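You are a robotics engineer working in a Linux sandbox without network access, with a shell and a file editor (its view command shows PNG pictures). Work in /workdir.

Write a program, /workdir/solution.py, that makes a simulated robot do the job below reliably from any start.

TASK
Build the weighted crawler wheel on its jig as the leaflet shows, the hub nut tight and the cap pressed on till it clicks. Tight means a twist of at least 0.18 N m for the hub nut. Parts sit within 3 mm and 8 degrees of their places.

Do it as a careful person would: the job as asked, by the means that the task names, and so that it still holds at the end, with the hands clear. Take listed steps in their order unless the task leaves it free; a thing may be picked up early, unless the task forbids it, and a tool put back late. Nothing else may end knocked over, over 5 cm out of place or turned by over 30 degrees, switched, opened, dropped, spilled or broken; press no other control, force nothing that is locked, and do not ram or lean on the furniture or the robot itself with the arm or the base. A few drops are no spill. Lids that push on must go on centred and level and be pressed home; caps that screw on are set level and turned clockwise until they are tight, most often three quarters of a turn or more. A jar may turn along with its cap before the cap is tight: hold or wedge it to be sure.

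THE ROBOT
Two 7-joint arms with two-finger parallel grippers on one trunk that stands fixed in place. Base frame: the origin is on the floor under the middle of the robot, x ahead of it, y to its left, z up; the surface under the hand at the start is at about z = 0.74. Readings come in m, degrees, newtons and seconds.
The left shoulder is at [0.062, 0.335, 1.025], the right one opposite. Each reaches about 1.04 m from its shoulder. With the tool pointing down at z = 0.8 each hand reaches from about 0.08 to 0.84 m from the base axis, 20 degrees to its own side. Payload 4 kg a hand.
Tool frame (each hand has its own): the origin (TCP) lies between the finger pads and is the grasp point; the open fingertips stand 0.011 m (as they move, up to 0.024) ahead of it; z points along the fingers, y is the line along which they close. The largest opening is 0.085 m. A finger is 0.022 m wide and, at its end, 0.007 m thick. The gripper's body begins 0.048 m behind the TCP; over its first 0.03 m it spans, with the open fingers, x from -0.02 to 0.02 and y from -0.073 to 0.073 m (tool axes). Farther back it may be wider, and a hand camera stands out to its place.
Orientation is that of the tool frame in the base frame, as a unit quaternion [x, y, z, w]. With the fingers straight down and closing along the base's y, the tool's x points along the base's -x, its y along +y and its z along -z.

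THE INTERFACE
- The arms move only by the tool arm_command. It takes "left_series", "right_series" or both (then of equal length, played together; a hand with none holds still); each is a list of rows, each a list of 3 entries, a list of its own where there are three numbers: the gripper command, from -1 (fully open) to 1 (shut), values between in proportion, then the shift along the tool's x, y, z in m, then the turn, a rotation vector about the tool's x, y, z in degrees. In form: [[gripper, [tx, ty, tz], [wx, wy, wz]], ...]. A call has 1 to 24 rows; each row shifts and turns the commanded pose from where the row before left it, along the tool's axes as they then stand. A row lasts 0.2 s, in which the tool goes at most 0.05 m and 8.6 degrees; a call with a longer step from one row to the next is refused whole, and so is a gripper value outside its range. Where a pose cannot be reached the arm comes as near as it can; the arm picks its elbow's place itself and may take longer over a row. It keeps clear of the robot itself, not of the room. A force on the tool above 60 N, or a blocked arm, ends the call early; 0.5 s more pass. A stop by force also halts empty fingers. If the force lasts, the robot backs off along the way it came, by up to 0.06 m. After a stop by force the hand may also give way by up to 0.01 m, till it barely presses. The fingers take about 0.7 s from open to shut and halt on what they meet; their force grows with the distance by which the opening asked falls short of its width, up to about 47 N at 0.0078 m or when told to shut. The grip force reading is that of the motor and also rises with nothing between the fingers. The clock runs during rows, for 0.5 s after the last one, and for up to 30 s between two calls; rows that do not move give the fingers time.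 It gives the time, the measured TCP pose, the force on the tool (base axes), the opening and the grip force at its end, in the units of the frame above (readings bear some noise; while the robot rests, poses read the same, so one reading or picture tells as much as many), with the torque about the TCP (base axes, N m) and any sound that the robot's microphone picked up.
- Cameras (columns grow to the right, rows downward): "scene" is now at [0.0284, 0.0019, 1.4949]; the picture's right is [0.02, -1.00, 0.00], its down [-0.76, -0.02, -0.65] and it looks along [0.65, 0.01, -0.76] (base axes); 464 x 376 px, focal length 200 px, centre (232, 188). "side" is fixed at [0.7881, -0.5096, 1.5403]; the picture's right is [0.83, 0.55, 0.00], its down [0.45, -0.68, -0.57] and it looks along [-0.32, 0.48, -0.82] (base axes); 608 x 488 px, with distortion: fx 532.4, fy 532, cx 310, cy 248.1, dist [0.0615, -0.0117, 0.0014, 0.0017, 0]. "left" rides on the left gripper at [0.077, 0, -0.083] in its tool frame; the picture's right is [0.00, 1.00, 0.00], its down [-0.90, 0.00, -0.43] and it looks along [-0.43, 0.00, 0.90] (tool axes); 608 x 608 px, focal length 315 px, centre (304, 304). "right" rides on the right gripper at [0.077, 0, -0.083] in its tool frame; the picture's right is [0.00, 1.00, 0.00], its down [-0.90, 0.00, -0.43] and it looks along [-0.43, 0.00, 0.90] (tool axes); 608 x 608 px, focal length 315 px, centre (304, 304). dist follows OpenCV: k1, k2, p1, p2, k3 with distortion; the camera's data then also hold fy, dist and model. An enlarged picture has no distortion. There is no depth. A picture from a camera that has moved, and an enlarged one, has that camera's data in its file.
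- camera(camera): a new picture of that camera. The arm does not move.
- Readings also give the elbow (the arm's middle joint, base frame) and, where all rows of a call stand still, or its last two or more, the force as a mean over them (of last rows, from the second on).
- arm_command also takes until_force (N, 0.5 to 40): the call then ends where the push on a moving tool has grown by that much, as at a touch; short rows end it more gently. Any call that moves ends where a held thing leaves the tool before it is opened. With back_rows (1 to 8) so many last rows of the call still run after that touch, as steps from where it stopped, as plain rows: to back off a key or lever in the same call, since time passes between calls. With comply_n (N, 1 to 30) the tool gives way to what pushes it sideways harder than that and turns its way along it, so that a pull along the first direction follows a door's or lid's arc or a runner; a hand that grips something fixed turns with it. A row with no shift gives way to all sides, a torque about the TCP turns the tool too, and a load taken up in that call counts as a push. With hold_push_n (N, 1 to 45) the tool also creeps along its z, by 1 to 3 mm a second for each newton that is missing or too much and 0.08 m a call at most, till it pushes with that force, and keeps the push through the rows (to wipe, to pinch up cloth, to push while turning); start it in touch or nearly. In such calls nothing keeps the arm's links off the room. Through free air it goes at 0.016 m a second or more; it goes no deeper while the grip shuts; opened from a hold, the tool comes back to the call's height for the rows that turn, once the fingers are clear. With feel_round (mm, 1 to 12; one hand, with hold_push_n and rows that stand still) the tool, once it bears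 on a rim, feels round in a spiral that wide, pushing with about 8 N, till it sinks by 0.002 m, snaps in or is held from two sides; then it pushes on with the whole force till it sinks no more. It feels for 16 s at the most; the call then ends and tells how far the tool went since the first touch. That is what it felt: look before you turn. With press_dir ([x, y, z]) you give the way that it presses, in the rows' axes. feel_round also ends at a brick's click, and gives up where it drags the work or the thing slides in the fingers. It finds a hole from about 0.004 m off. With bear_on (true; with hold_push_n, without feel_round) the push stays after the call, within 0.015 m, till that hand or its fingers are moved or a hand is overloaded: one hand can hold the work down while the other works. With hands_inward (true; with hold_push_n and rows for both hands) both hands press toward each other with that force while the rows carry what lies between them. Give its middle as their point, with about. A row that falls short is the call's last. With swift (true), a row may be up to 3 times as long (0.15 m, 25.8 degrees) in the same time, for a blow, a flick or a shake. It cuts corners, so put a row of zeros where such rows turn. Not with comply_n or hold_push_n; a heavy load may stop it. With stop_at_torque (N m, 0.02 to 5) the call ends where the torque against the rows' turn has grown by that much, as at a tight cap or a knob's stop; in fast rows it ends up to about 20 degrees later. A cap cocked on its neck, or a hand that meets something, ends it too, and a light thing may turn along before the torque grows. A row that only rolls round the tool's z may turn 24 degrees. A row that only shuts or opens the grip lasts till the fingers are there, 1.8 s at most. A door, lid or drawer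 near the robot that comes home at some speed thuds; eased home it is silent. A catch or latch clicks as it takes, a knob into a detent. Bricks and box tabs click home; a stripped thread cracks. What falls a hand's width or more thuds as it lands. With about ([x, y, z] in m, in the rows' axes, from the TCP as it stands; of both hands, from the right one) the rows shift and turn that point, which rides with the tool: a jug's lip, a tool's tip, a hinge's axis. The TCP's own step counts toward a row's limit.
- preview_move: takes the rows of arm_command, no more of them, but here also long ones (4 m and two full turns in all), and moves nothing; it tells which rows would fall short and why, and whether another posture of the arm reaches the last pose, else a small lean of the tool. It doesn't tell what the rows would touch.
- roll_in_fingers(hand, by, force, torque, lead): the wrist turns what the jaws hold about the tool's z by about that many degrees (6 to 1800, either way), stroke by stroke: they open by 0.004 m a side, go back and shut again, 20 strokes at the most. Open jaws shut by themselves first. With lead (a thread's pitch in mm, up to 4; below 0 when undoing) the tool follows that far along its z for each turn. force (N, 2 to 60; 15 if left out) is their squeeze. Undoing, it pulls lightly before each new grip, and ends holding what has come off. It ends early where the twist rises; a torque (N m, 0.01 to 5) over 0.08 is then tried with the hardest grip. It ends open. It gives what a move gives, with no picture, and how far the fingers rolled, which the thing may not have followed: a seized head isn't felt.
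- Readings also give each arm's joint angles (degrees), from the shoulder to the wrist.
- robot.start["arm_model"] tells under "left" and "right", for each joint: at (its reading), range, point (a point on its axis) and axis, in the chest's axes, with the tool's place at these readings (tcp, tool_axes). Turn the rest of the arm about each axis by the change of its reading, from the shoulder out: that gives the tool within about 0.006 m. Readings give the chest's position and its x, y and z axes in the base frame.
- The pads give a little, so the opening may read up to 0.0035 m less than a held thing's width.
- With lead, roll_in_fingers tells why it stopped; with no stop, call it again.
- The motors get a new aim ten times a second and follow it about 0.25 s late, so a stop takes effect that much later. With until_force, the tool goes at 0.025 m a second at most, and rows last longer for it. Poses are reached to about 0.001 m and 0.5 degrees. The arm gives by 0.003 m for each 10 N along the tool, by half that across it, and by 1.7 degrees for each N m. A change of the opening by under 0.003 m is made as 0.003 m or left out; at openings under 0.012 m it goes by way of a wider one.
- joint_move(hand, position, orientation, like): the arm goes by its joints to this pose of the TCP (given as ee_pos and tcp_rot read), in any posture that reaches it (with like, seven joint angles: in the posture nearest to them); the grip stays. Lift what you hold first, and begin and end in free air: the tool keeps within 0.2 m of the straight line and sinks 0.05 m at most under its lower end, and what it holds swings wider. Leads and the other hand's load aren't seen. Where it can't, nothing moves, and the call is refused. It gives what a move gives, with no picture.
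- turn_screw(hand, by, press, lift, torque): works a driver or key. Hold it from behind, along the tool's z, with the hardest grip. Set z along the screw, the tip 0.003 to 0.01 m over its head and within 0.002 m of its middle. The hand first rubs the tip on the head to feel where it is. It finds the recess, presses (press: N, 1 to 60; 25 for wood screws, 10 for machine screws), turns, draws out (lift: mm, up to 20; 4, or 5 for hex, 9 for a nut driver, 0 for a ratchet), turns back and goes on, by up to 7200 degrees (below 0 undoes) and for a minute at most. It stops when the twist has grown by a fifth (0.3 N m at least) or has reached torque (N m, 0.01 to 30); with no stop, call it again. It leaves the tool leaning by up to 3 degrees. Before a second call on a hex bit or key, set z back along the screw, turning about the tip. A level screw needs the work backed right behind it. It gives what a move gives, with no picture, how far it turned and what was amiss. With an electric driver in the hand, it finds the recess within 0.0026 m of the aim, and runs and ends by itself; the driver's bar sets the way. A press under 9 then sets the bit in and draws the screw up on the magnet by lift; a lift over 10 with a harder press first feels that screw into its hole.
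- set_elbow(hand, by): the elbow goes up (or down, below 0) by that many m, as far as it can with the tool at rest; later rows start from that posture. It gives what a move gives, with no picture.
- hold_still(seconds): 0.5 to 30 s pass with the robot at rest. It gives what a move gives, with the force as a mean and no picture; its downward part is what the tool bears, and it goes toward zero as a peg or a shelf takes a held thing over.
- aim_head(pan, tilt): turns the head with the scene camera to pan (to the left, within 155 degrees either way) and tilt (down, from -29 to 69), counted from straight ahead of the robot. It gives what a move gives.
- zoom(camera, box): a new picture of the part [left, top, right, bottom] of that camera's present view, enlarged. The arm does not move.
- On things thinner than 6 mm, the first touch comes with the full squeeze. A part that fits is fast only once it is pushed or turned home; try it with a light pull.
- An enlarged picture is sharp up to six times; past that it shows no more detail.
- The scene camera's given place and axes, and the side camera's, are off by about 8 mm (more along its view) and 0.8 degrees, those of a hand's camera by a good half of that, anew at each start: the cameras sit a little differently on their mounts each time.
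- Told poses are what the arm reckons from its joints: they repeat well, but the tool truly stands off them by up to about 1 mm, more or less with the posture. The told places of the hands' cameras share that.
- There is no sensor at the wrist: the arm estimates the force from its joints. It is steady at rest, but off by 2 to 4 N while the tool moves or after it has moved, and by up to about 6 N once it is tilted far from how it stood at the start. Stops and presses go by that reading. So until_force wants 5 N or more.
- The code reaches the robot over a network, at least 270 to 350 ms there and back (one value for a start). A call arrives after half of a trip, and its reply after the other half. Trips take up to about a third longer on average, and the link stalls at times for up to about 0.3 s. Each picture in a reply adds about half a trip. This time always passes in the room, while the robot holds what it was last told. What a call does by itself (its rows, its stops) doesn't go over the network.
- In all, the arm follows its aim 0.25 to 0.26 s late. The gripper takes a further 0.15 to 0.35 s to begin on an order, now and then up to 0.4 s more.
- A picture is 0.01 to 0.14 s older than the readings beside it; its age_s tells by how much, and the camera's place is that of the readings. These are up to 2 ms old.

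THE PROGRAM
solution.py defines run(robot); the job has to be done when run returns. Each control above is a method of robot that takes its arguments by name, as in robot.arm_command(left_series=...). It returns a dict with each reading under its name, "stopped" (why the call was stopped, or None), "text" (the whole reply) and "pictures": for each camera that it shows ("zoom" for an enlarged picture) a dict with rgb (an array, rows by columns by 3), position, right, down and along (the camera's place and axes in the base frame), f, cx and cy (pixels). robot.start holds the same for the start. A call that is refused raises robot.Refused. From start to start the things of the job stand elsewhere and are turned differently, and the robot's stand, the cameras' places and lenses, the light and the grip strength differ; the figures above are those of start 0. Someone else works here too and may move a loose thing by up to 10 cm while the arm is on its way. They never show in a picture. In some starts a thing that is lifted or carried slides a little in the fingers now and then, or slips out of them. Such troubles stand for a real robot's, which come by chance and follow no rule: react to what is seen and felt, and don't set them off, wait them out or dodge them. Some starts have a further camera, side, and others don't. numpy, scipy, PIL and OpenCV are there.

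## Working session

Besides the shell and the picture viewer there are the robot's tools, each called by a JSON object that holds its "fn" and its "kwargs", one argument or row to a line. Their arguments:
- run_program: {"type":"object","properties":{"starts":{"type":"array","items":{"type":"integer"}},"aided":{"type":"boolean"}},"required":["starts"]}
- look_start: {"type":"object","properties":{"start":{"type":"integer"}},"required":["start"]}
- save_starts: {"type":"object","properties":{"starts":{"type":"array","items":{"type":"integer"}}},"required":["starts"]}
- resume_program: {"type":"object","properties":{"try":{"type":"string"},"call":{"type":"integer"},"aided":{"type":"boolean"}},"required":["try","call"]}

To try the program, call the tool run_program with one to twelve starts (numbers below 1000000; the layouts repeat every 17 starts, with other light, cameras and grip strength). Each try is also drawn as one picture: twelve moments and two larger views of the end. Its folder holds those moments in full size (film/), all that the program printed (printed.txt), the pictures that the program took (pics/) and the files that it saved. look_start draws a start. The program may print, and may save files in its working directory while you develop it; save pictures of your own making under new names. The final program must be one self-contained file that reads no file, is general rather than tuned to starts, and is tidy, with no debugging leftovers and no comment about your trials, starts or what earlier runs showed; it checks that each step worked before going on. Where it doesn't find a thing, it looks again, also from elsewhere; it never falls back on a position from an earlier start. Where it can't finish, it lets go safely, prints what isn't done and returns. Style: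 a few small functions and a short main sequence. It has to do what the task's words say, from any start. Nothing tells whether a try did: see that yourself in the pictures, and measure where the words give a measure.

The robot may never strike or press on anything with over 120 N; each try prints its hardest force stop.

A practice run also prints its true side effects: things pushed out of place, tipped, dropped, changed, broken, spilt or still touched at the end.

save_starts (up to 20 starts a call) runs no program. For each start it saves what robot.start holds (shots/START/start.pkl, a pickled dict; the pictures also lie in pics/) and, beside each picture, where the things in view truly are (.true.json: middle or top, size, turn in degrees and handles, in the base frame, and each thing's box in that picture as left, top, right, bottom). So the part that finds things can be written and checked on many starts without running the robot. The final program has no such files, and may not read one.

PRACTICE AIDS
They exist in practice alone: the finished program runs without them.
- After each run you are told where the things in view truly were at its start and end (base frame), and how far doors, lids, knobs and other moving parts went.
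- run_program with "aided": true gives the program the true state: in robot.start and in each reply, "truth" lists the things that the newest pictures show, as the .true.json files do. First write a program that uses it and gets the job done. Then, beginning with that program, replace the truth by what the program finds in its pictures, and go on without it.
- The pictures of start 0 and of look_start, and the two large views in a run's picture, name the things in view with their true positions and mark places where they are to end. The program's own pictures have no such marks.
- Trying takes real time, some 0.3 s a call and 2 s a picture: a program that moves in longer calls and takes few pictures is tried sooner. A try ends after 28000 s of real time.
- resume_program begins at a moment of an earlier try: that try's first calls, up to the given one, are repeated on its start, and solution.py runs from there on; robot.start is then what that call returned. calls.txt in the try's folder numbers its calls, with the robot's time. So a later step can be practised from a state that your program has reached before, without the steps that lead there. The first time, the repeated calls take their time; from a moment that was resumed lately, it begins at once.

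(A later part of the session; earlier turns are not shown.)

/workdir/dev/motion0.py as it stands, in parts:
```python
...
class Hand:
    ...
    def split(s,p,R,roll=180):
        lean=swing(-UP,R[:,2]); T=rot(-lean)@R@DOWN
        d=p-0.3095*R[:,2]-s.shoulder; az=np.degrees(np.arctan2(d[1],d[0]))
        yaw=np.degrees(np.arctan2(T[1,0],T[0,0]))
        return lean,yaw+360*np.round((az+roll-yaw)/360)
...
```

```bash
cd /workdir; md5sum solution.py; ls runs | tail -15; ls runs/020_start64; cat runs/020_start64/printed.txt; ls runs/020_start64/pics | wc -l
```

```text
71296be44ec533e931054ff8168d840f  solution.py
019_start59
019_start60
019_start61
020_start62
020_start63
020_start64
020_start65
020_start66
020_start67
020_start68
020_start69
020_start70
020_start71
020_start72
020_start73
calls.txt
film
film.png
pics
printed.txt
solution.py
Trying again: the hub washer does not go into its seat.
Trying again: the fingers missed the hub washer.
Trying again: the fingers missed the hub washer.
Trying again: the hub washer does not go into its seat.
Trying again: the hub washer does not go into its seat.
Trying again: the hub washer does not go into its seat.
Trying again: the hub washer does not go into its seat.
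Trying again: the hub washer does not go into its seat.
Trying again: the hub washer does not go into its seat.
Trying again: the hub washer does not go into its seat.
Stopped: it did not work in several tries. Not done: fit the hub washer, fit the hub nut, tighten the hub nut, fit the hub cap, press the cap home.
524
```

```bash
cd /workdir; cat src/h_work.py src/i_main.py
```

```text
# ---------------------------------------------------------------- finding, carrying and fitting parts

NUDGES = [(0, 0), (0.8, 0), (-0.8, 0), (0, 0.8), (0, -0.8), (1.7, 0), (-1.7, 0)]
NUT_TORQUE = 0.35


def seated(part, goal):
    error = middle(part.kind.shape, part.pose) - middle(part.kind.shape, goal)
    return part.share > 0.3 and norm(error[:2]) < 3.5 and -3 < error[2] < 2 and tilt_of(part.pose) < 5


class Worker:
    """Works with one hand at a time; the other one waits beside the trunk."""

    def __init__(self, robot):
        self.robot, self.hands = robot, [Hand(robot, 'left'), Hand(robot, 'right')]
        self.hand, self.scene, self.mirages = self.hands[0], Scene(None), []
        self.load, self.origin, self.troubled = None, None, False

    def get_ready(self):
        """Find the jig, and let each hand calibrate its camera on it and look over its half of the board."""
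        for hand in self.hands:
            park(hand)
        rough = find_jig(self.robot, self.hands)
        for hand in self.hands:
            self.use(hand)
            self.scene.plate = hand.plate = calibrate(hand, rough)
            self.survey(hand.side)
        return True

    def use(self, hand):
        if hand is not self.hand:
            self.rise()
            park(self.hand)
        self.hand, self.scene.plate = hand, hand.plate

    def spare_room(self, tools):
        """For each tool pose, how far the hand and its load are from the known things and from the surroundings."""
        balls = hand_balls(self.hand.opening)
        if self.load:
            balls = np.vstack([balls, np.pad(apply(self.load.pose, self.load.kind.shape.hull[::3]), ((0, 0), (0, 1)))])
        points = apply(tools, balls[:, :3])
        return (self.scene.room(points) - balls[:, 3]).min(-1), (self.scene.elbow_room(points) - balls[:, 3]).min(-1)

    def travel(self, goal, exact=True):
        """Go to the goal: up, across at a height that clears everything, and down."""
        def raised(poses):
            return np.array([shift(z=max(0, height - T[2, 3])) @ T for T in poses])

        hand = self.hand
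        distance, rotation = norm((goal - hand.pose)[:3, 3]), sum(norm(rotvec(inv(a) @ b)) for a, b in itertools.pairwise([hand.pose] + hand.way(goal)))
        way = [hand.pose] + hand.way(goal, int(distance / 15 + rotation / 8) + 1)
        allowed = min(0, *self.spare_room(np.array([hand.pose, goal]))[1])
        for height in min(goal[2, 3], hand.pose[2, 3]) + np.arange(0, 160, 8):
            room, spare = self.spare_room(raised(way))
            if room.min() > 10 and spare.min() >= allowed:
                break
        poses = list(raised([hand.pose] + hand.way(goal, int(max(distance / 38, rotation / 8)) + 1))) + [goal]
        failure = hand.follow([T for T, before in zip(poses, [hand.pose] + poses) if norm(T - before) > 1e-6], rest=2)
        if failure and (exact or hand.reading['stopped']):
            raise Trouble(failure)
        hand.raise_elbow()

    def rise(self, height=HOVER):
        self.hand.follow([shift(z=height) @ self.hand.pose], rest=0)

    def watch(self, point, distance, roll, offset, radius):
        self.travel(outlook(self.hand, point, distance, roll, offset=offset), exact=False)
        return self.hand.look(point, radius)

    def survey(self, side, roll=50, reach=0.):
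        """Look over one half of the board."""
        for x, y in (75, 65), (75, 195), (-75, 195), (-75, 65):
            self.scene.scan(self.watch(self.scene.at(x, side * y, BOARD), 280 + 2 * reach, roll, (0, -0.3), 120 + reach), reach)

    def sightings(self, kind):
        return [part for part in self.scene.loose if part.kind is kind]

    def trusted(self, part):
        """Whether no closer look has come to nothing at that place."""
        return all(norm(middle(part.kind.shape, part.pose) - place) > 25 for place in self.mirages)

    def missing(self, kind):
        return sum(map(self.trusted, self.sightings(kind))) < len(self.scene.free_seats(kind))

    def survey_jig(self, kind, roll):
        """Look from two sides for a part that has fallen on the jig."""
        views = [self.watch(self.scene.at(z=20), 200 + kind.shape.radius, roll + more, (0, -0.1), 60 + 2 * kind.shape.radius) for more in (0, 90)]
        self.scene.scan_jig(kind, [view.among(self.scene.wheel) for view in views])

    def find(self, kind):
        """A loose part of that kind: one that is in the way, or else the clearest. While one is missing, it is searched for."""
        for roll, reach in (50, 0), (130, 40), (200, 100):
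            for hand in sorted(self.hands, key=lambda hand: hand is not self.hand):
                if self.missing(kind):
                    self.use(hand)
                    self.survey(hand.side, roll, reach)
            if self.missing(kind):
                self.survey_jig(kind, 30 + roll / 2)
        if not self.sightings(kind):
            raise Stuck(f'no loose {kind.name} was found')
        return max(self.sightings(kind), key=lambda part: (self.trusted(part), self.scene.from_jig(part) < 0, part.share))

    def replace(self, old, new=None):
        self.scene.loose = [part for part in self.scene.loose if part is not old] + ([new] if new else [])
        return new

    def close_up(self, part):
        others = [other for other in self.scene.wheel + self.scene.loose if other is not part]
        return self.hand.look(middle(part.kind.shape, part.pose), 1.2 * part.kind.shape.radius + 18).among(others)

    def inspect(self, part):
        """Look at the part and its neighbours anew, then at the part from two sides: gives it, exactly placed, and a view."""
        kind, place = part.kind, middle(part.kind.shape, part.pose)
        self.scene.scan(self.watch(place, 260, 50, (0, -0.3), 125), 100)
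        part = min(self.sightings(kind), key=lambda seen: norm(seen.pose[:3, 3] - place), default=None)
        if part is None or norm(part.pose[:3, 3] - place) > 130:
            self.mirages.append(place)
            raise Trouble(f'the {kind.name} is not where it was')
        views, place = [self.close_up(part)], middle(kind.shape, part.pose)
        self.travel(outlook(self.hand, place, 180, 140, offset=(0, 0)), exact=False)
        views.append(self.close_up(part))
        guesses = [part.pose] + search(kind.shape, self.scene.resting(kind, place), views[1], 8, 4)
        seen = Part(kind, *best_fit(kind.shape, guesses, views, [5, 5, 3, 8, 8, 8], 1.5))
        if self.scene.from_jig(part) < 0:
            seen = self.scene.settle(seen, views)
        if kind.symmetry == 90:
            seen = Part(kind, *best_fit(kind.shape, [seen.pose @ turn(z=a) for a in range(0, 90, 5)], views, [2, 2, 2, 5, 5, 8]))
        if not credible(seen):
            self.mirages.append(place)
            self.replace(part)
            raise Trouble(f'what looked like the {kind.name} is not')
        return self.replace(part, seen), views[1]

    def choose(self, kind):
        """Inspect a part of that kind with the hand that is to take it: gives the part, a view of it and the plan."""
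        part = self.find(kind)
        plan = plan_next(self.scene, self.hands, part)
        for hands in self.hands, None:
            self.use(plan.hand)
            part, view = self.inspect(part)
            plan = plan_next(self.scene, hands or [self.hand], part)
            if plan.cost < HOPELESS and plan.hand is self.hand:
                return part, view, plan
        raise Trouble(f'the {kind.name} cannot be gripped where it lies')

    def pick(self, part, view, plan):
        hand, kind = self.hand, part.kind
        hand.open_to(kind.width + kind.gap)
        self.travel(shift(*HOVER * way_out(part.pose)) @ part.pose @ plan.grasp)
        pose, share = fit(kind.shape, part.pose, [view, self.close_up(part)], [1, 1, 0.5, 1.5, 1.5, 2], 3)
        if share < 0.17:
            raise Trouble(f'the {kind.name} is not where it was')
        tool = pose @ plan.grasp
        if hand.follow([shift(*35 * way_out(pose)) @ tool, tool], step=5, until_force=12):
            self.scene.blocked.append(tool)
            raise Trouble(f'the hand did not get down to the {kind.name}')
        hand.open_to(kind.width - kind.squeeze)
        self.load, self.origin = Part(kind, inv(plan.grasp)), pose
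        if self.scene.from_jig(part) < 0:
            self.origin = laid(kind.shape, plan.goal, free_spots(self.scene, part)[0], self.scene.ground)
        if not self.holding():
            raise Trouble(f'the fingers missed the {kind.name}')
        self.replace(part)
        hand.move(shift(*20 * way_out(pose)) @ tool, step=10, rest=0)

    def holding(self):
        return self.load is not None and -3.5 < self.hand.opening - self.load.kind.width < 4

    def check_load(self):
        """Measure how the load sits in the fingers: as before, unless the picture shows that it slid."""
        hand, (kind, held, _) = self.hand, self.load
        if not self.holding():
            raise Trouble(f'the {kind.name} slipped out')
        view = hand.look(middle(kind.shape, hand.pose @ held), 1.2 * kind.shape.radius + 18)
        pivot = shift(z=tip_ahead(kind.width) - 4)
        swung = [hand.pose @ pivot @ shift(z=z) @ turn(y=a) @ inv(pivot) @ held for z in (0, 4) for a in range(-18, 19, 6)]
        pose, share = fit(kind.shape, hand.pose @ held, [view], [0.5, 0.5, 0.5, 1, 1.5, 1], 1, hand.pose)
        slid, better = best_fit(kind.shape, search(kind.shape, swung, view, 8, 3), [view], [2, 0.5, 2, 1, 4, 1], 1, hand.pose)
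        self.load = Part(kind, inv(hand.pose) @ (slid if better > max(share + 0.12, 0.45) else pose))

    def locate(self, shape, T, reach):
        """The level move that takes a shape on the jig from pose T to where the hand, in its present posture, sees it."""
        view = self.hand.look(middle(shape, T), 1.2 * shape.radius + 15 + reach)
        view.among([part for part in self.scene.wheel[1:] if part.kind.shape is not shape])
        if self.load:
            view.blockers.append(self.load._replace(pose=self.hand.pose @ self.load.pose))
        guesses = [T] + search(shape, [T @ turn(z=a) for a in (0, -4, 4)], view, reach, 2)
        pose, share = best_fit(shape, guesses, [view], [1, 1, 0.1, 0.05, 0.05, 2], 1)
        return pose @ inv(T) if share > 0.4 else np.eye(4)

    def check_seat(self, kind, seat):
        """The seat as it is seen from above it, by the clearest thing that is in line with it."""
        shape, level = {INNER_RIM: (PEG, PEG_HEIGHT), BRASS_WEIGHT: (INNER, 0), LOCK_RING: (INNER, 0), HUB_CAP: (NUT, NUT_HOME)}.get(kind, (STUD, 0))
        return self.locate(shape, self.scene.plate @ shift(z=level), 3) @ seat

    def check_jig(self):
        """Follow the jig, if its board has been pushed."""
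        marks = [(part.kind.shape, part.pose) for part in self.scene.wheel if part.kind in LARGE_KINDS]
        shape, T = marks[-1] if marks else (PEG, self.scene.plate @ shift(z=PEG_HEIGHT))
        self.travel(outlook(self.hand, middle(shape, T), 200, 60), exact=False)
        moved = (self.locate(shape, T, 25) @ T - T)[:2, 3]
        if norm(moved) > 2:
            for hand in self.hands:
                hand.plate = shift(*moved) @ hand.plate
            self.use(self.hand)

    def lower(self, goal):
        """Lower the load to the goal, or till it touches something; gives how far above the goal it stopped."""
        tool = goal @ inv(self.load.pose)
        self.hand.follow([shift(z=-1.5) @ tool], step=2.5, until_force=9)
        if not self.holding():
            raise Trouble(f'the {self.load.kind.name} slipped out')
        return (self.hand.measured() - tool)[2, 3]

    def set_down(self, goal):
        """Put the load down on the table."""
        self.travel(shift(z=30) @ goal @ inv(self.load.pose))
        self.check_load()
        self.hand.move(shift(z=8) @ goal @ inv(self.load.pose))
        self.lower(goal)
        self.scene.loose.append(Part(self.load.kind, goal))
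        self.let_go()

    def insert(self, seat):
        """Line the load up with its seat by sight and lower it in; if it lands on an edge, lift it and try a little aside."""
        hand, kind = self.hand, self.load.kind
        entry = 10 if kind in (INNER_RIM, BRASS_WEIGHT) else self.scene.at(z=INNER.height)[2] - seat[2, 3]
        tool = seat @ inv(self.load.pose)
        forward = unit(tool[:3, 0] * [1, 1, 0])
        aside = kind.shape.radius + 12 if kind in LARGE_KINDS else 0
        self.travel(shift(*(entry + 35) * UP - aside * forward) @ tool, exact=False)
        self.check_load()
        seat = self.check_seat(kind, seat)
        self.travel(shift(z=entry + 14) @ seat @ inv(self.load.pose))
        for along, across in NUDGES:
            self.check_load()
            goal = shift(*along * forward + across * np.cross(UP, forward)) @ seat
            hand.move(shift(z=entry + 3) @ goal @ inv(self.load.pose))
            if self.lower(goal) < 2.5:
                return self.let_go()
            hand.move(shift(z=entry + 6) @ goal @ inv(self.load.pose), step=5)
        raise Trouble(f'the {kind.name} does not go into its seat')

    def let_go(self):
        hand = self.hand
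        hand.open_to(hand.opening + 6)
        self.load = None
        self.withdraw()

    def withdraw(self):
        """Rise clear of the wheel and open wide, so that the fingers hide little from the camera."""
        self.rise(np.clip(TABLE_GUESS + 105 - lowest(self.hand.pose, self.hand.opening), 30, 105))
        self.hand.open_to(FULLY_OPEN)

    def examine(self, kind, seats):
        """Look at the seats from two sides: gives the part of that kind that stands best at one of them, and that seat."""
        views, place, found = [], self.scene.at(z=(middle(kind.shape, seats[0]) - self.scene.at())[2]), []
        radius = kind.shape.radius + norm(kind.seats[0][:2, 3])
        for roll in sorted((55, 150), key=lambda roll: abs(roll - self.hand.posture(self.hand.pose)[4])):
            view = self.watch(place, 150 + radius, roll, (0, -0.1), 1.2 * radius + 18)
            views.append(view.among([part for part in self.scene.wheel if part.kind is not kind or len(kind.seats) > 1]))
        for seat in seats:
            for T in [seat] + search(kind.shape, [shift(z=z) @ seat for z in (0, 3, 6, 10, 20)], views[1], 2, 3):
                pose, share = best_fit(kind.shape, [T], views, [1, 1, 2, 3, 3, 3])
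                found.append((Part(kind, pose, share * any(view.has_colour(kind, pose) for view in views)), seat))
        return max(found, key=lambda item: item[0].share)

    def confirm(self, kind):
        """Tell whether one more part of that kind is in its seat, and note it."""
        part, seat = self.examine(kind, self.scene.free_seats(kind))
        if seated(part, seat):
            self.scene.fitted.append(Part(kind, inv(self.scene.plate) @ seat))
        elif part.share > 0.45:
            self.scene.loose.append(part)
        return seated(part, seat)

    def fit_part(self, kind):
        """Make the next move with a part of that kind; tells whether it is now in its seat."""
        if self.troubled and self.confirm(kind):
            return True
        part, view, plan = self.choose(kind)
        self.pick(part, view, plan)
        if norm((plan.goal[:3, 3] - self.scene.at())[:2]) > 25:
            self.set_down(plan.goal)
            return False
        self.insert(plan.goal)
        if not self.confirm(kind):
            raise Trouble(f'the {kind.name} does not sit in its seat')
        return True

    def get_clear(self):
        """Empty the hand; a part that is still held goes back to where it was taken from."""
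        self.hand.look()
        if self.holding():
            return self.set_down(self.origin)
        if self.load:
            self.scene.fallen.add(self.load.kind)
        self.let_go()

    def put_down_here(self):
        if self.holding():
            self.hand.follow([placed(self.hand.pose, [*self.hand.pose[:2, 3], TABLE_GUESS])], step=5, until_force=8)
            self.let_go()

    def leave(self):
        """Put down what is still held, at the worst right where the hand is, and take the hand clear."""
        for step in self.get_clear, self.put_down_here, lambda: park(self.hand):
            with contextlib.suppress(Trouble, self.robot.Refused):
                step()

    def attempt(self, step, *arguments):
        """Repeat a step till it tells that it is done."""
        self.mirages = []
        for _ in range(10):
            try:
                if self.troubled:
                    self.get_clear()
                if self.troubled and all(hand.plate is not None for hand in self.hands):
                    self.check_jig()
                done, self.troubled = step(*arguments), False
                if done:
                    return
            except (Trouble, self.robot.Refused) as trouble:
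                print(f'Trying again: {trouble}.')
                self.troubled = True
        raise Stuck('it did not work in several tries')

    def over_stud(self, level, opening):
        """With the hand that reaches it best, the upright tool pose whose fingertips are round the stud at that level."""
        point = self.scene.at(z=level + tip_ahead(opening))
        self.use(min(self.hands, key=lambda hand: hand.strain(placed(facing(hand, point, 150), point)) - 0.1 * (hand is self.hand)))
        point = self.scene.at(z=level + tip_ahead(opening))
        return placed(facing(self.hand, point, 150), point)

    def tighten_nut(self):
        """Run the nut down its thread, putting the hand back in line after every few strokes.

        Tells whether it is down and has withstood the torque twice running."""
        tool = self.over_stud(NUT_HOME + 3, HUB_NUT.width)
        hand, home = self.hand, self.scene.plate @ shift(z=NUT_HOME)
        nut, _ = self.examine(HUB_NUT, [self.scene.plate @ HUB_NUT.seats[0], home])
        tool = shift(*(middle(NUT, nut.pose) - home[:3, 3])[:2]) @ tool
        hand.open_to(HUB_NUT.width + 10)
        self.travel(shift(z=25) @ tool)
        tight = 0
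        for _ in range(12):
            hand.move(tool, step=5, until_force=12)
            hand.reading = self.robot.roll_in_fingers(hand=hand.name, by=420, force=20, torque=NUT_TORQUE, lead=1)
            tight = tight + 1 if 'torque' in (hand.reading['stopped'] or '') else 0
            hand.open_to(HUB_NUT.width + 10)
            hand.look(middle(NUT, home), 25)
            if tight == 2:
                break
        self.withdraw()
        self.scene.fitted[-1] = Part(HUB_NUT, shift(z=NUT_HOME))
        return tight == 2 and seated(*self.examine(HUB_NUT, [home]))

    def press_cap(self):
        """Press on the cap with the shut fingertips, harder and harder; tells whether it clicked home."""
        tool = self.over_stud(CAP_HOME + CAP.height, 0)
        hand, home = self.hand, self.scene.plate @ shift(z=CAP_HOME)
        hand.open_to(1)
        self.travel(shift(z=20) @ tool)
        hand.follow([tool], step=2.5, until_force=6)
        for force in 15, 25, 35, 45:
            if not self.clicked():
                hand.play(hand.still(8), hold_push_n=force)
        hand.look()
        self.withdraw()
        return self.clicked() and seated(*self.examine(HUB_CAP, [home]))

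    def clicked(self):
        return any(word in hand.sounds for hand in self.hands for word in ('snap', 'click'))


# ---------------------------------------------------------------- the job

STACK = [INNER_RIM] + [BRASS_WEIGHT] * 4 + [LOCK_RING, CRAWLER_TYRE, OUTER_RIM, HUB_WASHER, HUB_NUT]


def run(robot):
    worker = Worker(robot)
    steps = [('find the jig', worker.get_ready)] + [(f'fit the {kind.name}', worker.fit_part, kind) for kind in STACK]
    steps += [('tighten the hub nut', worker.tighten_nut), ('fit the hub cap', worker.fit_part, HUB_CAP), ('press the cap home', worker.press_cap)]
    try:
        while steps:
            worker.attempt(*steps[0][1:])
            steps.pop(0)
        print('The wheel is built.')
    except Exception as problem:
        print(f'Stopped: {problem}. Not done: {", ".join(step[0] for step in steps)}.')
    worker.leave()
```

View /workdir/runs/020_start64/film.png

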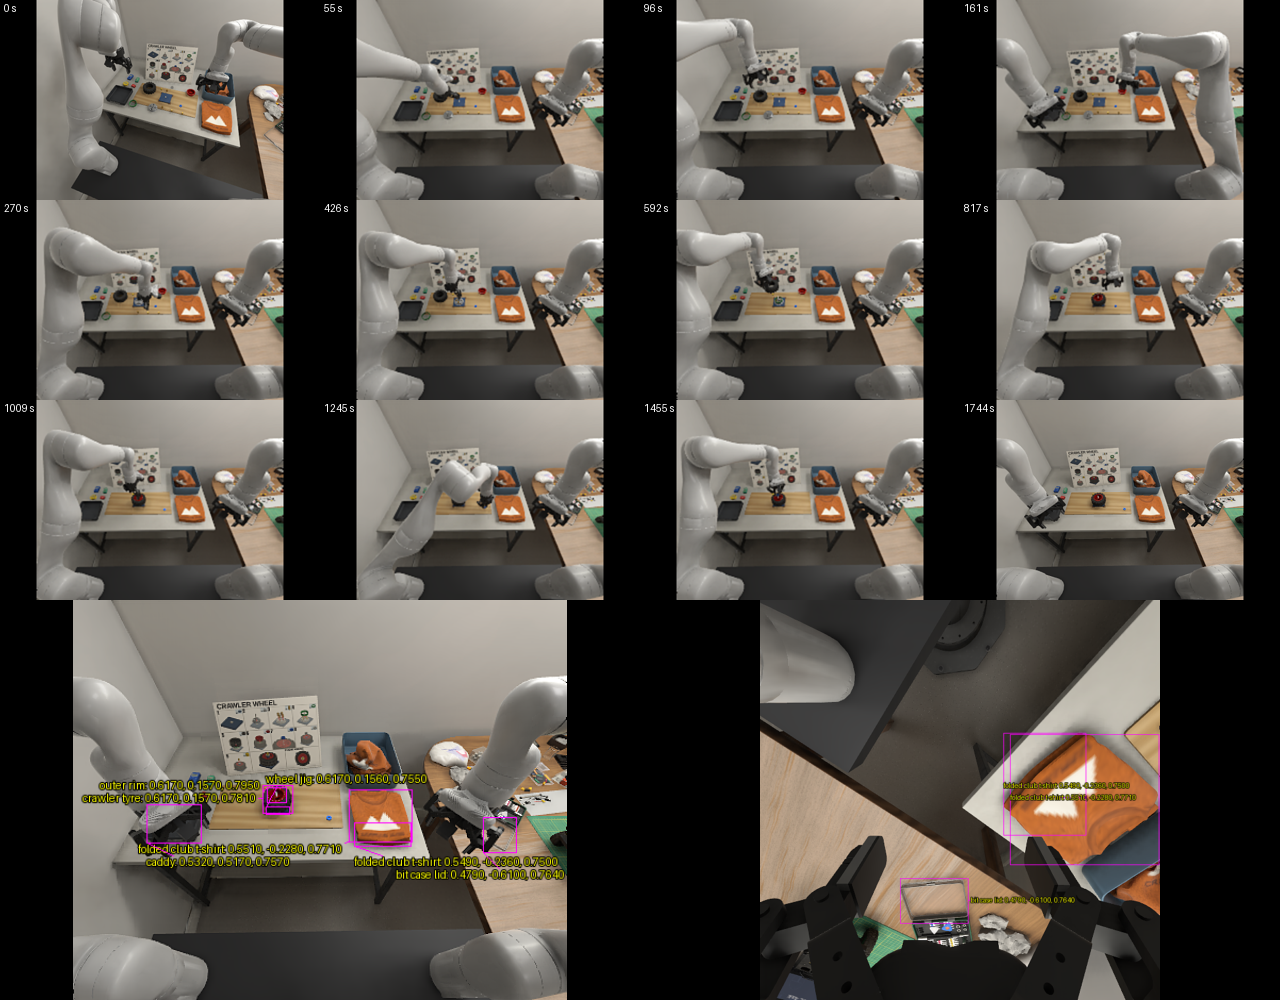

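```bash
cd /workdir; wc -l runs/020_start64/calls.txt; sed -n 330,470p runs/020_start64/calls.txt | cut -c1-170; cat dev/mk.sh; cat dev/tr.sh
```

```text
921 runs/020_start64/calls.txt
330 667.8 s zoom
331 669.8 s arm_command
332 670.2 s zoom
333 671.8 s arm_command
334 675.9 s arm_command
335 677.4 s arm_command
336 678.4 s arm_command
337 679.7 s arm_command
338 681.9 s arm_command
339 682.2 s zoom
340 686.2 s arm_command
341 686.5 s zoom
342 689.6 s arm_command
343 690.9 s arm_command
344 695.0 s arm_command
345 698.8 s arm_command
346 699.1 s zoom
347 700.5 s zoom
348 704.5 s arm_command
349 704.8 s zoom
350 707.8 s arm_command
351 711.1 s arm_command
352 712.4 s arm_command
353 712.8 s zoom
354 717.0 s arm_command
355 718.6 s arm_command
356 719.9 s arm_command
357 721.2 s arm_command
358 723.5 s arm_command
359 723.8 s zoom
360 724.5 s zoom
361 726.4 s arm_command
362 727.6 s arm_command
363 728.0 s zoom
364 729.6 s arm_command
365 730.9 s arm_command
366 734.5 s arm_command
367 736.8 s arm_command
368 737.1 s zoom
369 738.7 s arm_command
370 740.0 s arm_command
371 743.7 s arm_command
372 746.1 s arm_command
373 746.5 s zoom
374 748.1 s arm_command
375 749.3 s arm_command
376 752.9 s arm_command
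377 755.2 s arm_command
378 755.5 s zoom
379 757.1 s arm_command
380 760.6 s arm_command
381 763.0 s arm_command
382 764.3 s arm_command
383 764.7 s zoom
384 766.2 s arm_command
385 769.7 s arm_command
386 772.2 s arm_command
387 772.5 s zoom
388 774.1 s arm_command
389 775.4 s arm_command
390 779.1 s arm_command
391 781.6 s arm_command
392 781.9 s zoom
393 783.5 s arm_command
394 785.4 s arm_command
395 786.7 s arm_command
396 787.0 s camera
397 790.0 s arm_command
398 790.3 s zoom
399 792.1 s arm_command
400 794.0 s arm_command
401 795.4 s arm_command
402 796.9 s arm_command
403 798.8 s arm_command
404 801.1 s arm_command
405 801.5 s zoom
406 803.5 s arm_command
407 803.8 s zoom
408 807.8 s arm_command
409 809.0 s arm_command
410 810.5 s set_elbow
411 810.9 s zoom
412 816.6 s arm_command
413 817.0 s zoom
414 818.0 s zoom
415 822.0 s arm_command
416 823.2 s arm_command
417 823.6 s zoom
418 826.6 s arm_command
419 829.7 s arm_command
420 830.9 s arm_command
421 831.3 s zoom
422 835.3 s arm_command
423 836.9 s arm_command
424 837.3 s camera
425 838.8 s arm_command
426 840.2 s arm_command
427 842.3 s arm_command
428 844.7 s arm_command
429 845.9 s arm_command
430 846.3 s zoom
431 848.3 s arm_command
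432 849.5 s arm_command
433 849.9 s zoom
434 853.9 s arm_command
435 854.2 s zoom
436 860.0 s arm_command
437 860.3 s zoom
438 861.5 s zoom
439 865.4 s arm_command
440 865.8 s zoom
441 868.8 s arm_command
442 871.5 s arm_command
443 871.8 s zoom
444 876.0 s arm_command
445 877.5 s arm_command
446 877.9 s camera
447 879.5 s arm_command
448 881.8 s arm_command
449 884.8 s arm_command
450 887.1 s arm_command
451 887.5 s zoom
452 889.4 s arm_command
453 890.7 s arm_command
454 891.0 s zoom
455 895.0 s arm_command
456 895.4 s zoom
457 901.0 s arm_command
458 902.3 s arm_command
459 902.7 s zoom
460 903.8 s zoom
461 907.5 s arm_command
462 907.9 s zoom
463 910.8 s arm_command
464 913.9 s arm_command
465 914.3 s zoom
466 918.3 s arm_command
467 920.0 s arm_command
468 921.2 s arm_command
469 922.5 s arm_command
470 925.2 s arm_command
#!/bin/bash
cd /workdir; cat src/*.py dev/trace.py "$@" > solution.py; python3 -m py_compile solution.py
#!/bin/bash
# tr.sh run from to
sed -n "$2,$3p" /workdir/runs/$1/trace.txt | sed 's/; the commanded pose[^F]*F/ F/; s/the force on the tool changed by as much as was asked/FORCE/; s/stopped in row/row/; s/(left hand)//; s/(right hand)//; s/{.until_force.: \([0-9]*\)}/uf\1/' | tr -s ' ' | cut -c1-${4:-200}
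```

```bash
cd /workdir; ls runs/020_start64/pics | sed -n 1,20p; ls runs/020_start64/pics | grep -c zoom; ls runs/020_start64/pics | tail -8; grep -c zoom runs/020_start64/calls.txt; grep -n zoom runs/020_start64/calls.txt | awk '{print NR, $0}' | sed -n 95,135p | tr '\n' ';'
```

```text
000_left.json
000_left.png
000_right.json
000_right.png
000_scene.json
000_scene.png
000_side.json
000_side.png
010_zoom.json
010_zoom.png
012_left.json
012_left.png
015_zoom.json
015_zoom.png
019_zoom.json
019_zoom.png
021_zoom.json
021_zoom.png
026_zoom.json
026_zoom.png
492
964_zoom.json
964_zoom.png
968_zoom.json
968_zoom.png
973_left.json
973_left.png
976_zoom.json
976_zoom.png
246
95 329:329 667.0 s zoom;96 330:330 667.8 s zoom;97 332:332 670.2 s zoom;98 339:339 682.2 s zoom;99 341:341 686.5 s zoom;100 346:346 699.1 s zoom;101 347:347 700.5 s zoom;102 349:349 704.8 s zoom;103 353:353 712.8 s zoom;104 359:359 723.8 s zoom;105 360:360 724.5 s zoom;106 363:363 728.0 s zoom;107 368:368 737.1 s zoom;108 373:373 746.5 s zoom;109 378:378 755.5 s zoom;110 383:383 764.7 s zoom;111 387:387 772.5 s zoom;112 392:392 781.9 s zoom;113 398:398 790.3 s zoom;114 405:405 801.5 s zoom;115 407:407 803.8 s zoom;116 411:411 810.9 s zoom;117 413:413 817.0 s zoom;118 414:414 818.0 s zoom;119 417:417 823.6 s zoom;120 421:421 831.3 s zoom;121 430:430 846.3 s zoom;122 433:433 849.9 s zoom;123 435:435 854.2 s zoom;124 437:437 860.3 s zoom;125 438:438 861.5 s zoom;126 440:440 865.8 s zoom;127 443:443 871.8 s zoom;128 451:451 887.5 s zoom;129 454:454 891.0 s zoom;130 456:456 895.4 s zoom;131 459:459 902.7 s zoom;132 460:460 903.8 s zoom;133 462:462 907.9 s zoom;134 465:465 914.3 s zoom;135 471:471 925.6 s zoom;
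```

```bash
cd /workdir; cat src/b_shapes.py | sed -n 1,200p
```

```text
# ---------------------------------------------------------------- shapes

def circle(r, z, x=0., y=0.):
    """Points and tangents of a level circle."""
    a = np.linspace(0, 2 * np.pi, int(np.clip(4 * r, 20, 72)), endpoint=False)
    return np.c_[x + r * np.cos(a), y + r * np.sin(a), z + 0 * a, -np.sin(a), np.cos(a), 0 * a]


def line(a, b, count):
    return np.c_[np.linspace(a, b, count + 2)[1:-1], np.tile(unit(np.subtract(b, a, dtype=float)), (count, 1))]


def sight_lines(points, eye):
    return points[:, None] + unit(eye - points)[:, None] * np.geomspace(0.3, 90, 48)[:, None]


class Round:
    """A turned part, given by its (radius, height) profile. Its origin is the middle of its underside."""

    def __init__(self, profile, circles=None, sides=True):
        self.radius, self.height = np.max(profile, axis=0)
        self.middle = UP * (self.height + min(z for _, z in profile)) / 2
        self.circles = np.vstack([circle(*c) for c in circles or [p for p in profile if p[0]]])
        self.sides = [(a[0], a[1], b[1]) for a, b in zip(profile, profile[1:]) if sides and a[0] == b[0] and b[1] - a[1] > 5]
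        self.hull = np.vstack([circle(*p)[:, :3] for p in profile if p[0]])
        solid = cv2.fillPoly(np.zeros((800, 600), 'u1'), [np.round(np.multiply(profile, 10) + [0, 50]).astype('i4')], 1)
        self.depths = (cv2.distanceTransform(1 - solid, cv2.DIST_L2, 0) - cv2.distanceTransform(solid, cv2.DIST_L2, 0)) / 10
        self.tops = np.where(solid.any(0), 74.9 - solid[::-1].argmax(0) / 10, -np.inf)
        z, r = np.nonzero(self.depths < -1)
        k = np.arange(200)
        z, r = z[k * len(z) // 200] / 10 - 5, r[k * len(r) // 200] / 10
        self.inside = np.c_[r * np.cos(2.4 * k), r * np.sin(2.4 * k), z]

    def distance(self, points):
        """How far points of the part's frame are from its surface; below zero inside it."""
        r, z = np.hypot(points[..., 0], points[..., 1]), points[..., 2]
        near_r, near_z = np.minimum(r, self.radius + 4), np.clip(z, -4, self.height + 4)
        depth = self.depths[(near_z * 10 + 50.5).astype(int), (near_r * 10 + 0.5).astype(int)]
        return depth + np.hypot(r - near_r, z - near_z)

    def top(self, points):
        """The part's height over points of its frame."""
        return self.tops[np.minimum(10 * np.hypot(points[..., 0], points[..., 1]), 599).astype(int)]

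    def edges(self, eye):
        """Points and tangents of the edges that an eye sees (all in the part's frame)."""
        edges = [self.circles]
        for (r, low, high), side in itertools.product(self.sides, (1, -1)):
            if norm(eye[:2]) > 0.15 * abs(eye[2]) + r:
                a = np.arctan2(eye[1], eye[0]) + side * np.arccos(r / norm(eye[:2]))
                x, y = r * np.cos(a), r * np.sin(a)
                edges.append(line((x, y, low), (x, y, high), int((high - low) / 2)))
        edges = np.vstack(edges)
        return edges[self.distance(sight_lines(edges[:, :3], eye)).min(1) > -0.15]


class Square:
    """A level square, centred on its origin."""

    def __init__(self, side):
        self.radius, self.middle = side / 2, np.zeros(3)
        self.corners = side / 2 * np.array([[1, 1, 0], [-1, 1, 0], [-1, -1, 0], [1, -1, 0]])

    def edges(self, eye):
        return np.vstack([line(a, b, 10) for a, b in zip(self.corners, np.roll(self.corners, 1, axis=0))])


PEG = Square(9.27)
POCKETS = [(19, 0), (0, 19), (-19, 0), (0, -19)]
INNER = Round([(0, 0), (36, 0), (36, 3.7), (30, 4), (30, 13.7), (29.6, 14), (9.5, 14), (7.5, 16), (7.5, 27), (3, 27),
               (3, 65.5), (2, 67), (0, 67)],
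              [(36, 0.3), (35.8, 3.8), (30, 4), (29.8, 13.9), (9.5, 14), (7.5, 16), (7.5, 27), (2, 67)]
              + [(6.55, 13.85, x, y) for x, y in POCKETS])
WEIGHT = Round([(0, 0), (4.8, 0), (6, 1.2), (6, 20.8), (4.8, 22), (0, 22)])
RING = Round([(26, 0), (29.2, 0), (29.7, 0.5), (29.7, 13.5), (29.2, 14), (26, 14)],
             [(26, 0.3), (29.65, 0.4), (29.7, 13.5), (29.2, 14), (26, 14)])
TYRE = Round([(33, 0), (47, 0), (54, 3), (54, 40), (47, 44), (30.3, 44), (30.3, 3)], [(30.3, 44), (47, 44), (30.3, 3)], False)
OUTER = Round([(3.3, 0), (28, 0), (29.8, 2), (29.8, 19), (36, 19), (36, 22), (27.1, 22), (27.1, 3), (10, 3), (10, 15), (3.3, 15)],
              [(29.8, 2), (36, 19), (36, 22), (27.1, 22), (10, 15), (3.3, 15)])
WASHER = Round([(3.3, 0), (9.55, 0), (9.95, 0.4), (9.95, 6.6), (9.55, 7), (3.3, 7)])
NUT = Round([(3.3, 0), (7, 0), (7, 3), (12.8, 3), (12.8, 10.8), (12.6, 11), (3.3, 11)], [(12.6, 11), (3.3, 11), (12.7, 3.2), (7, 0), (3.3, 0)])
CAP = Round([(3.1, 0), (7, 0), (7, 9.5), (4, 12), (0, 12), (0, 6), (3.1, 6)], [(3.1, 0), (7, 0), (7, 9.5), (4, 12)])

STUD = Round([(0, 51), (3, 51), (3, 65.5), (2, 67), (0, 67)], [(2, 67), (3, 65.5)])


def tilted(tilts, step):
    """Orientations with those tilts, leaning to all sides in steps of that many degrees."""
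    return [turn(z=a) @ turn(y=tilt) for tilt in tilts for a in range(0, 360 if tilt % 180 else 1, step)]


class Kind:
    """A sort of part: its shape and colour, its seats on the jig, and how it is gripped.

    tints: the ranges of its red, green / red and blue / green. level: how high over the jig's plate it comes to rest.
    The fingers close on a width, between the two heights of band, with their tips no lower than floor; on a wall, that
    far from the part's axis. slide: the last of its way home, where the fingers have no room. symmetry: the turn about
    its axis after which it fits its seat again. tumbles: the tilts at which it may lie after a fall."""

    def __init__(self, name, shape, tints, level, width, band, floor, wall=0., gap=12., squeeze=9., slide=0., symmetry=15,
                 tumbles=(), places=((0, 0),)):
        self.name, self.shape, self.tints, self.width, self.band, self.floor = name, shape, np.array(tints), width, band, floor
        self.wall, self.gap, self.squeeze, self.slide, self.symmetry, self.tumbles = wall, gap, squeeze, slide, symmetry, tumbles
        self.seats = [shift(x, y, level) for x, y in places]


GREY = [(0.8, 1.2), (0.8, 1.2)]
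INNER_RIM = Kind('inner rim', INNER, [(60, 300)] + GREY, 0, 15, (16, 27), 19, symmetry=90, tumbles=[118])
BRASS_WEIGHT = Kind('brass weight', WEIGHT, [(50, 300), (0.52, 1.06), (0.2, 1)], 4, 12, (1.2, 20.8), 11.5, tumbles=[90], places=POCKETS)
LOCK_RING = Kind('lock ring', RING, [(0, 300), (1.25, 5), (0.3, 0.9)], 14, 59.4, (0.5, 13.5), 3, squeeze=6, tumbles=[90])
CRAWLER_TYRE = Kind('tyre', TYRE, [(0, 130), (0.75, 1.3), (0.7, 1.3)], 3, 25.5, (3, 41), 31, wall=41, gap=9)
OUTER_RIM = Kind('outer rim', OUTER, [(40, 300), (0, 0.58), (0, 1.5)], 28, 72, (19, 22), 14.5, gap=11, squeeze=7, slide=6.5, tumbles=[70])
HUB_WASHER = Kind('hub washer', WASHER, [(0, 190), (1.2, 5), (1.1, 3.5)], 43, 19.9, (0.4, 6.6), 1.5, tumbles=[90])
HUB_NUT = Kind('hub nut', NUT, [(50, 300)] + GREY, 55.5, 25.6, (3, 11), 3, tumbles=[90, 180])
HUB_CAP = Kind('hub cap', CAP, [(70, 300), (0.74, 1.06), (0.05, 0.68)], 63, 14, (0, 9.5), 2, tumbles=[90, 180])
LARGE_KINDS, SMALL_KINDS = [CRAWLER_TYRE, OUTER_RIM, LOCK_RING, INNER_RIM], [HUB_NUT, HUB_WASHER, HUB_CAP, BRASS_WEIGHT]
NUT_HOME, CAP_HOME = 50., 62.
```

```bash
cd /workdir; cat > dev/pics.py <<'E'
import sys,glob,os
from PIL import Image, ImageDraw
run,a,b=sys.argv[1],int(sys.argv[2]),int(sys.argv[3])
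size=int(sys.argv[4]) if len(sys.argv)>4 else 300
cols=int(sys.argv[5]) if len(sys.argv)>5 else 5
fs=sorted([f for f in glob.glob(f'/workdir/runs/{run}/pics/*.png') if a<=int(os.path.basename(f).split('_')[0])<=b],key=lambda f:int(os.path.basename(f).split('_')[0]))
rows=(len(fs)+cols-1)//cols
im=Image.new('RGB',(cols*size,rows*size))
for i,f in enumerate(fs):
    p=Image.open(f).convert('RGB').resize((size,size))
    ImageDraw.Draw(p).text((3,3),os.path.basename(f),fill=(255,255,0))
    im.paste(p,(i%cols*size,i//cols*size))
im.save('/tmp/m.png');print(len(fs))
E
python3 dev/pics.py 020_start64 362 436 300 5
```

```text
21
```

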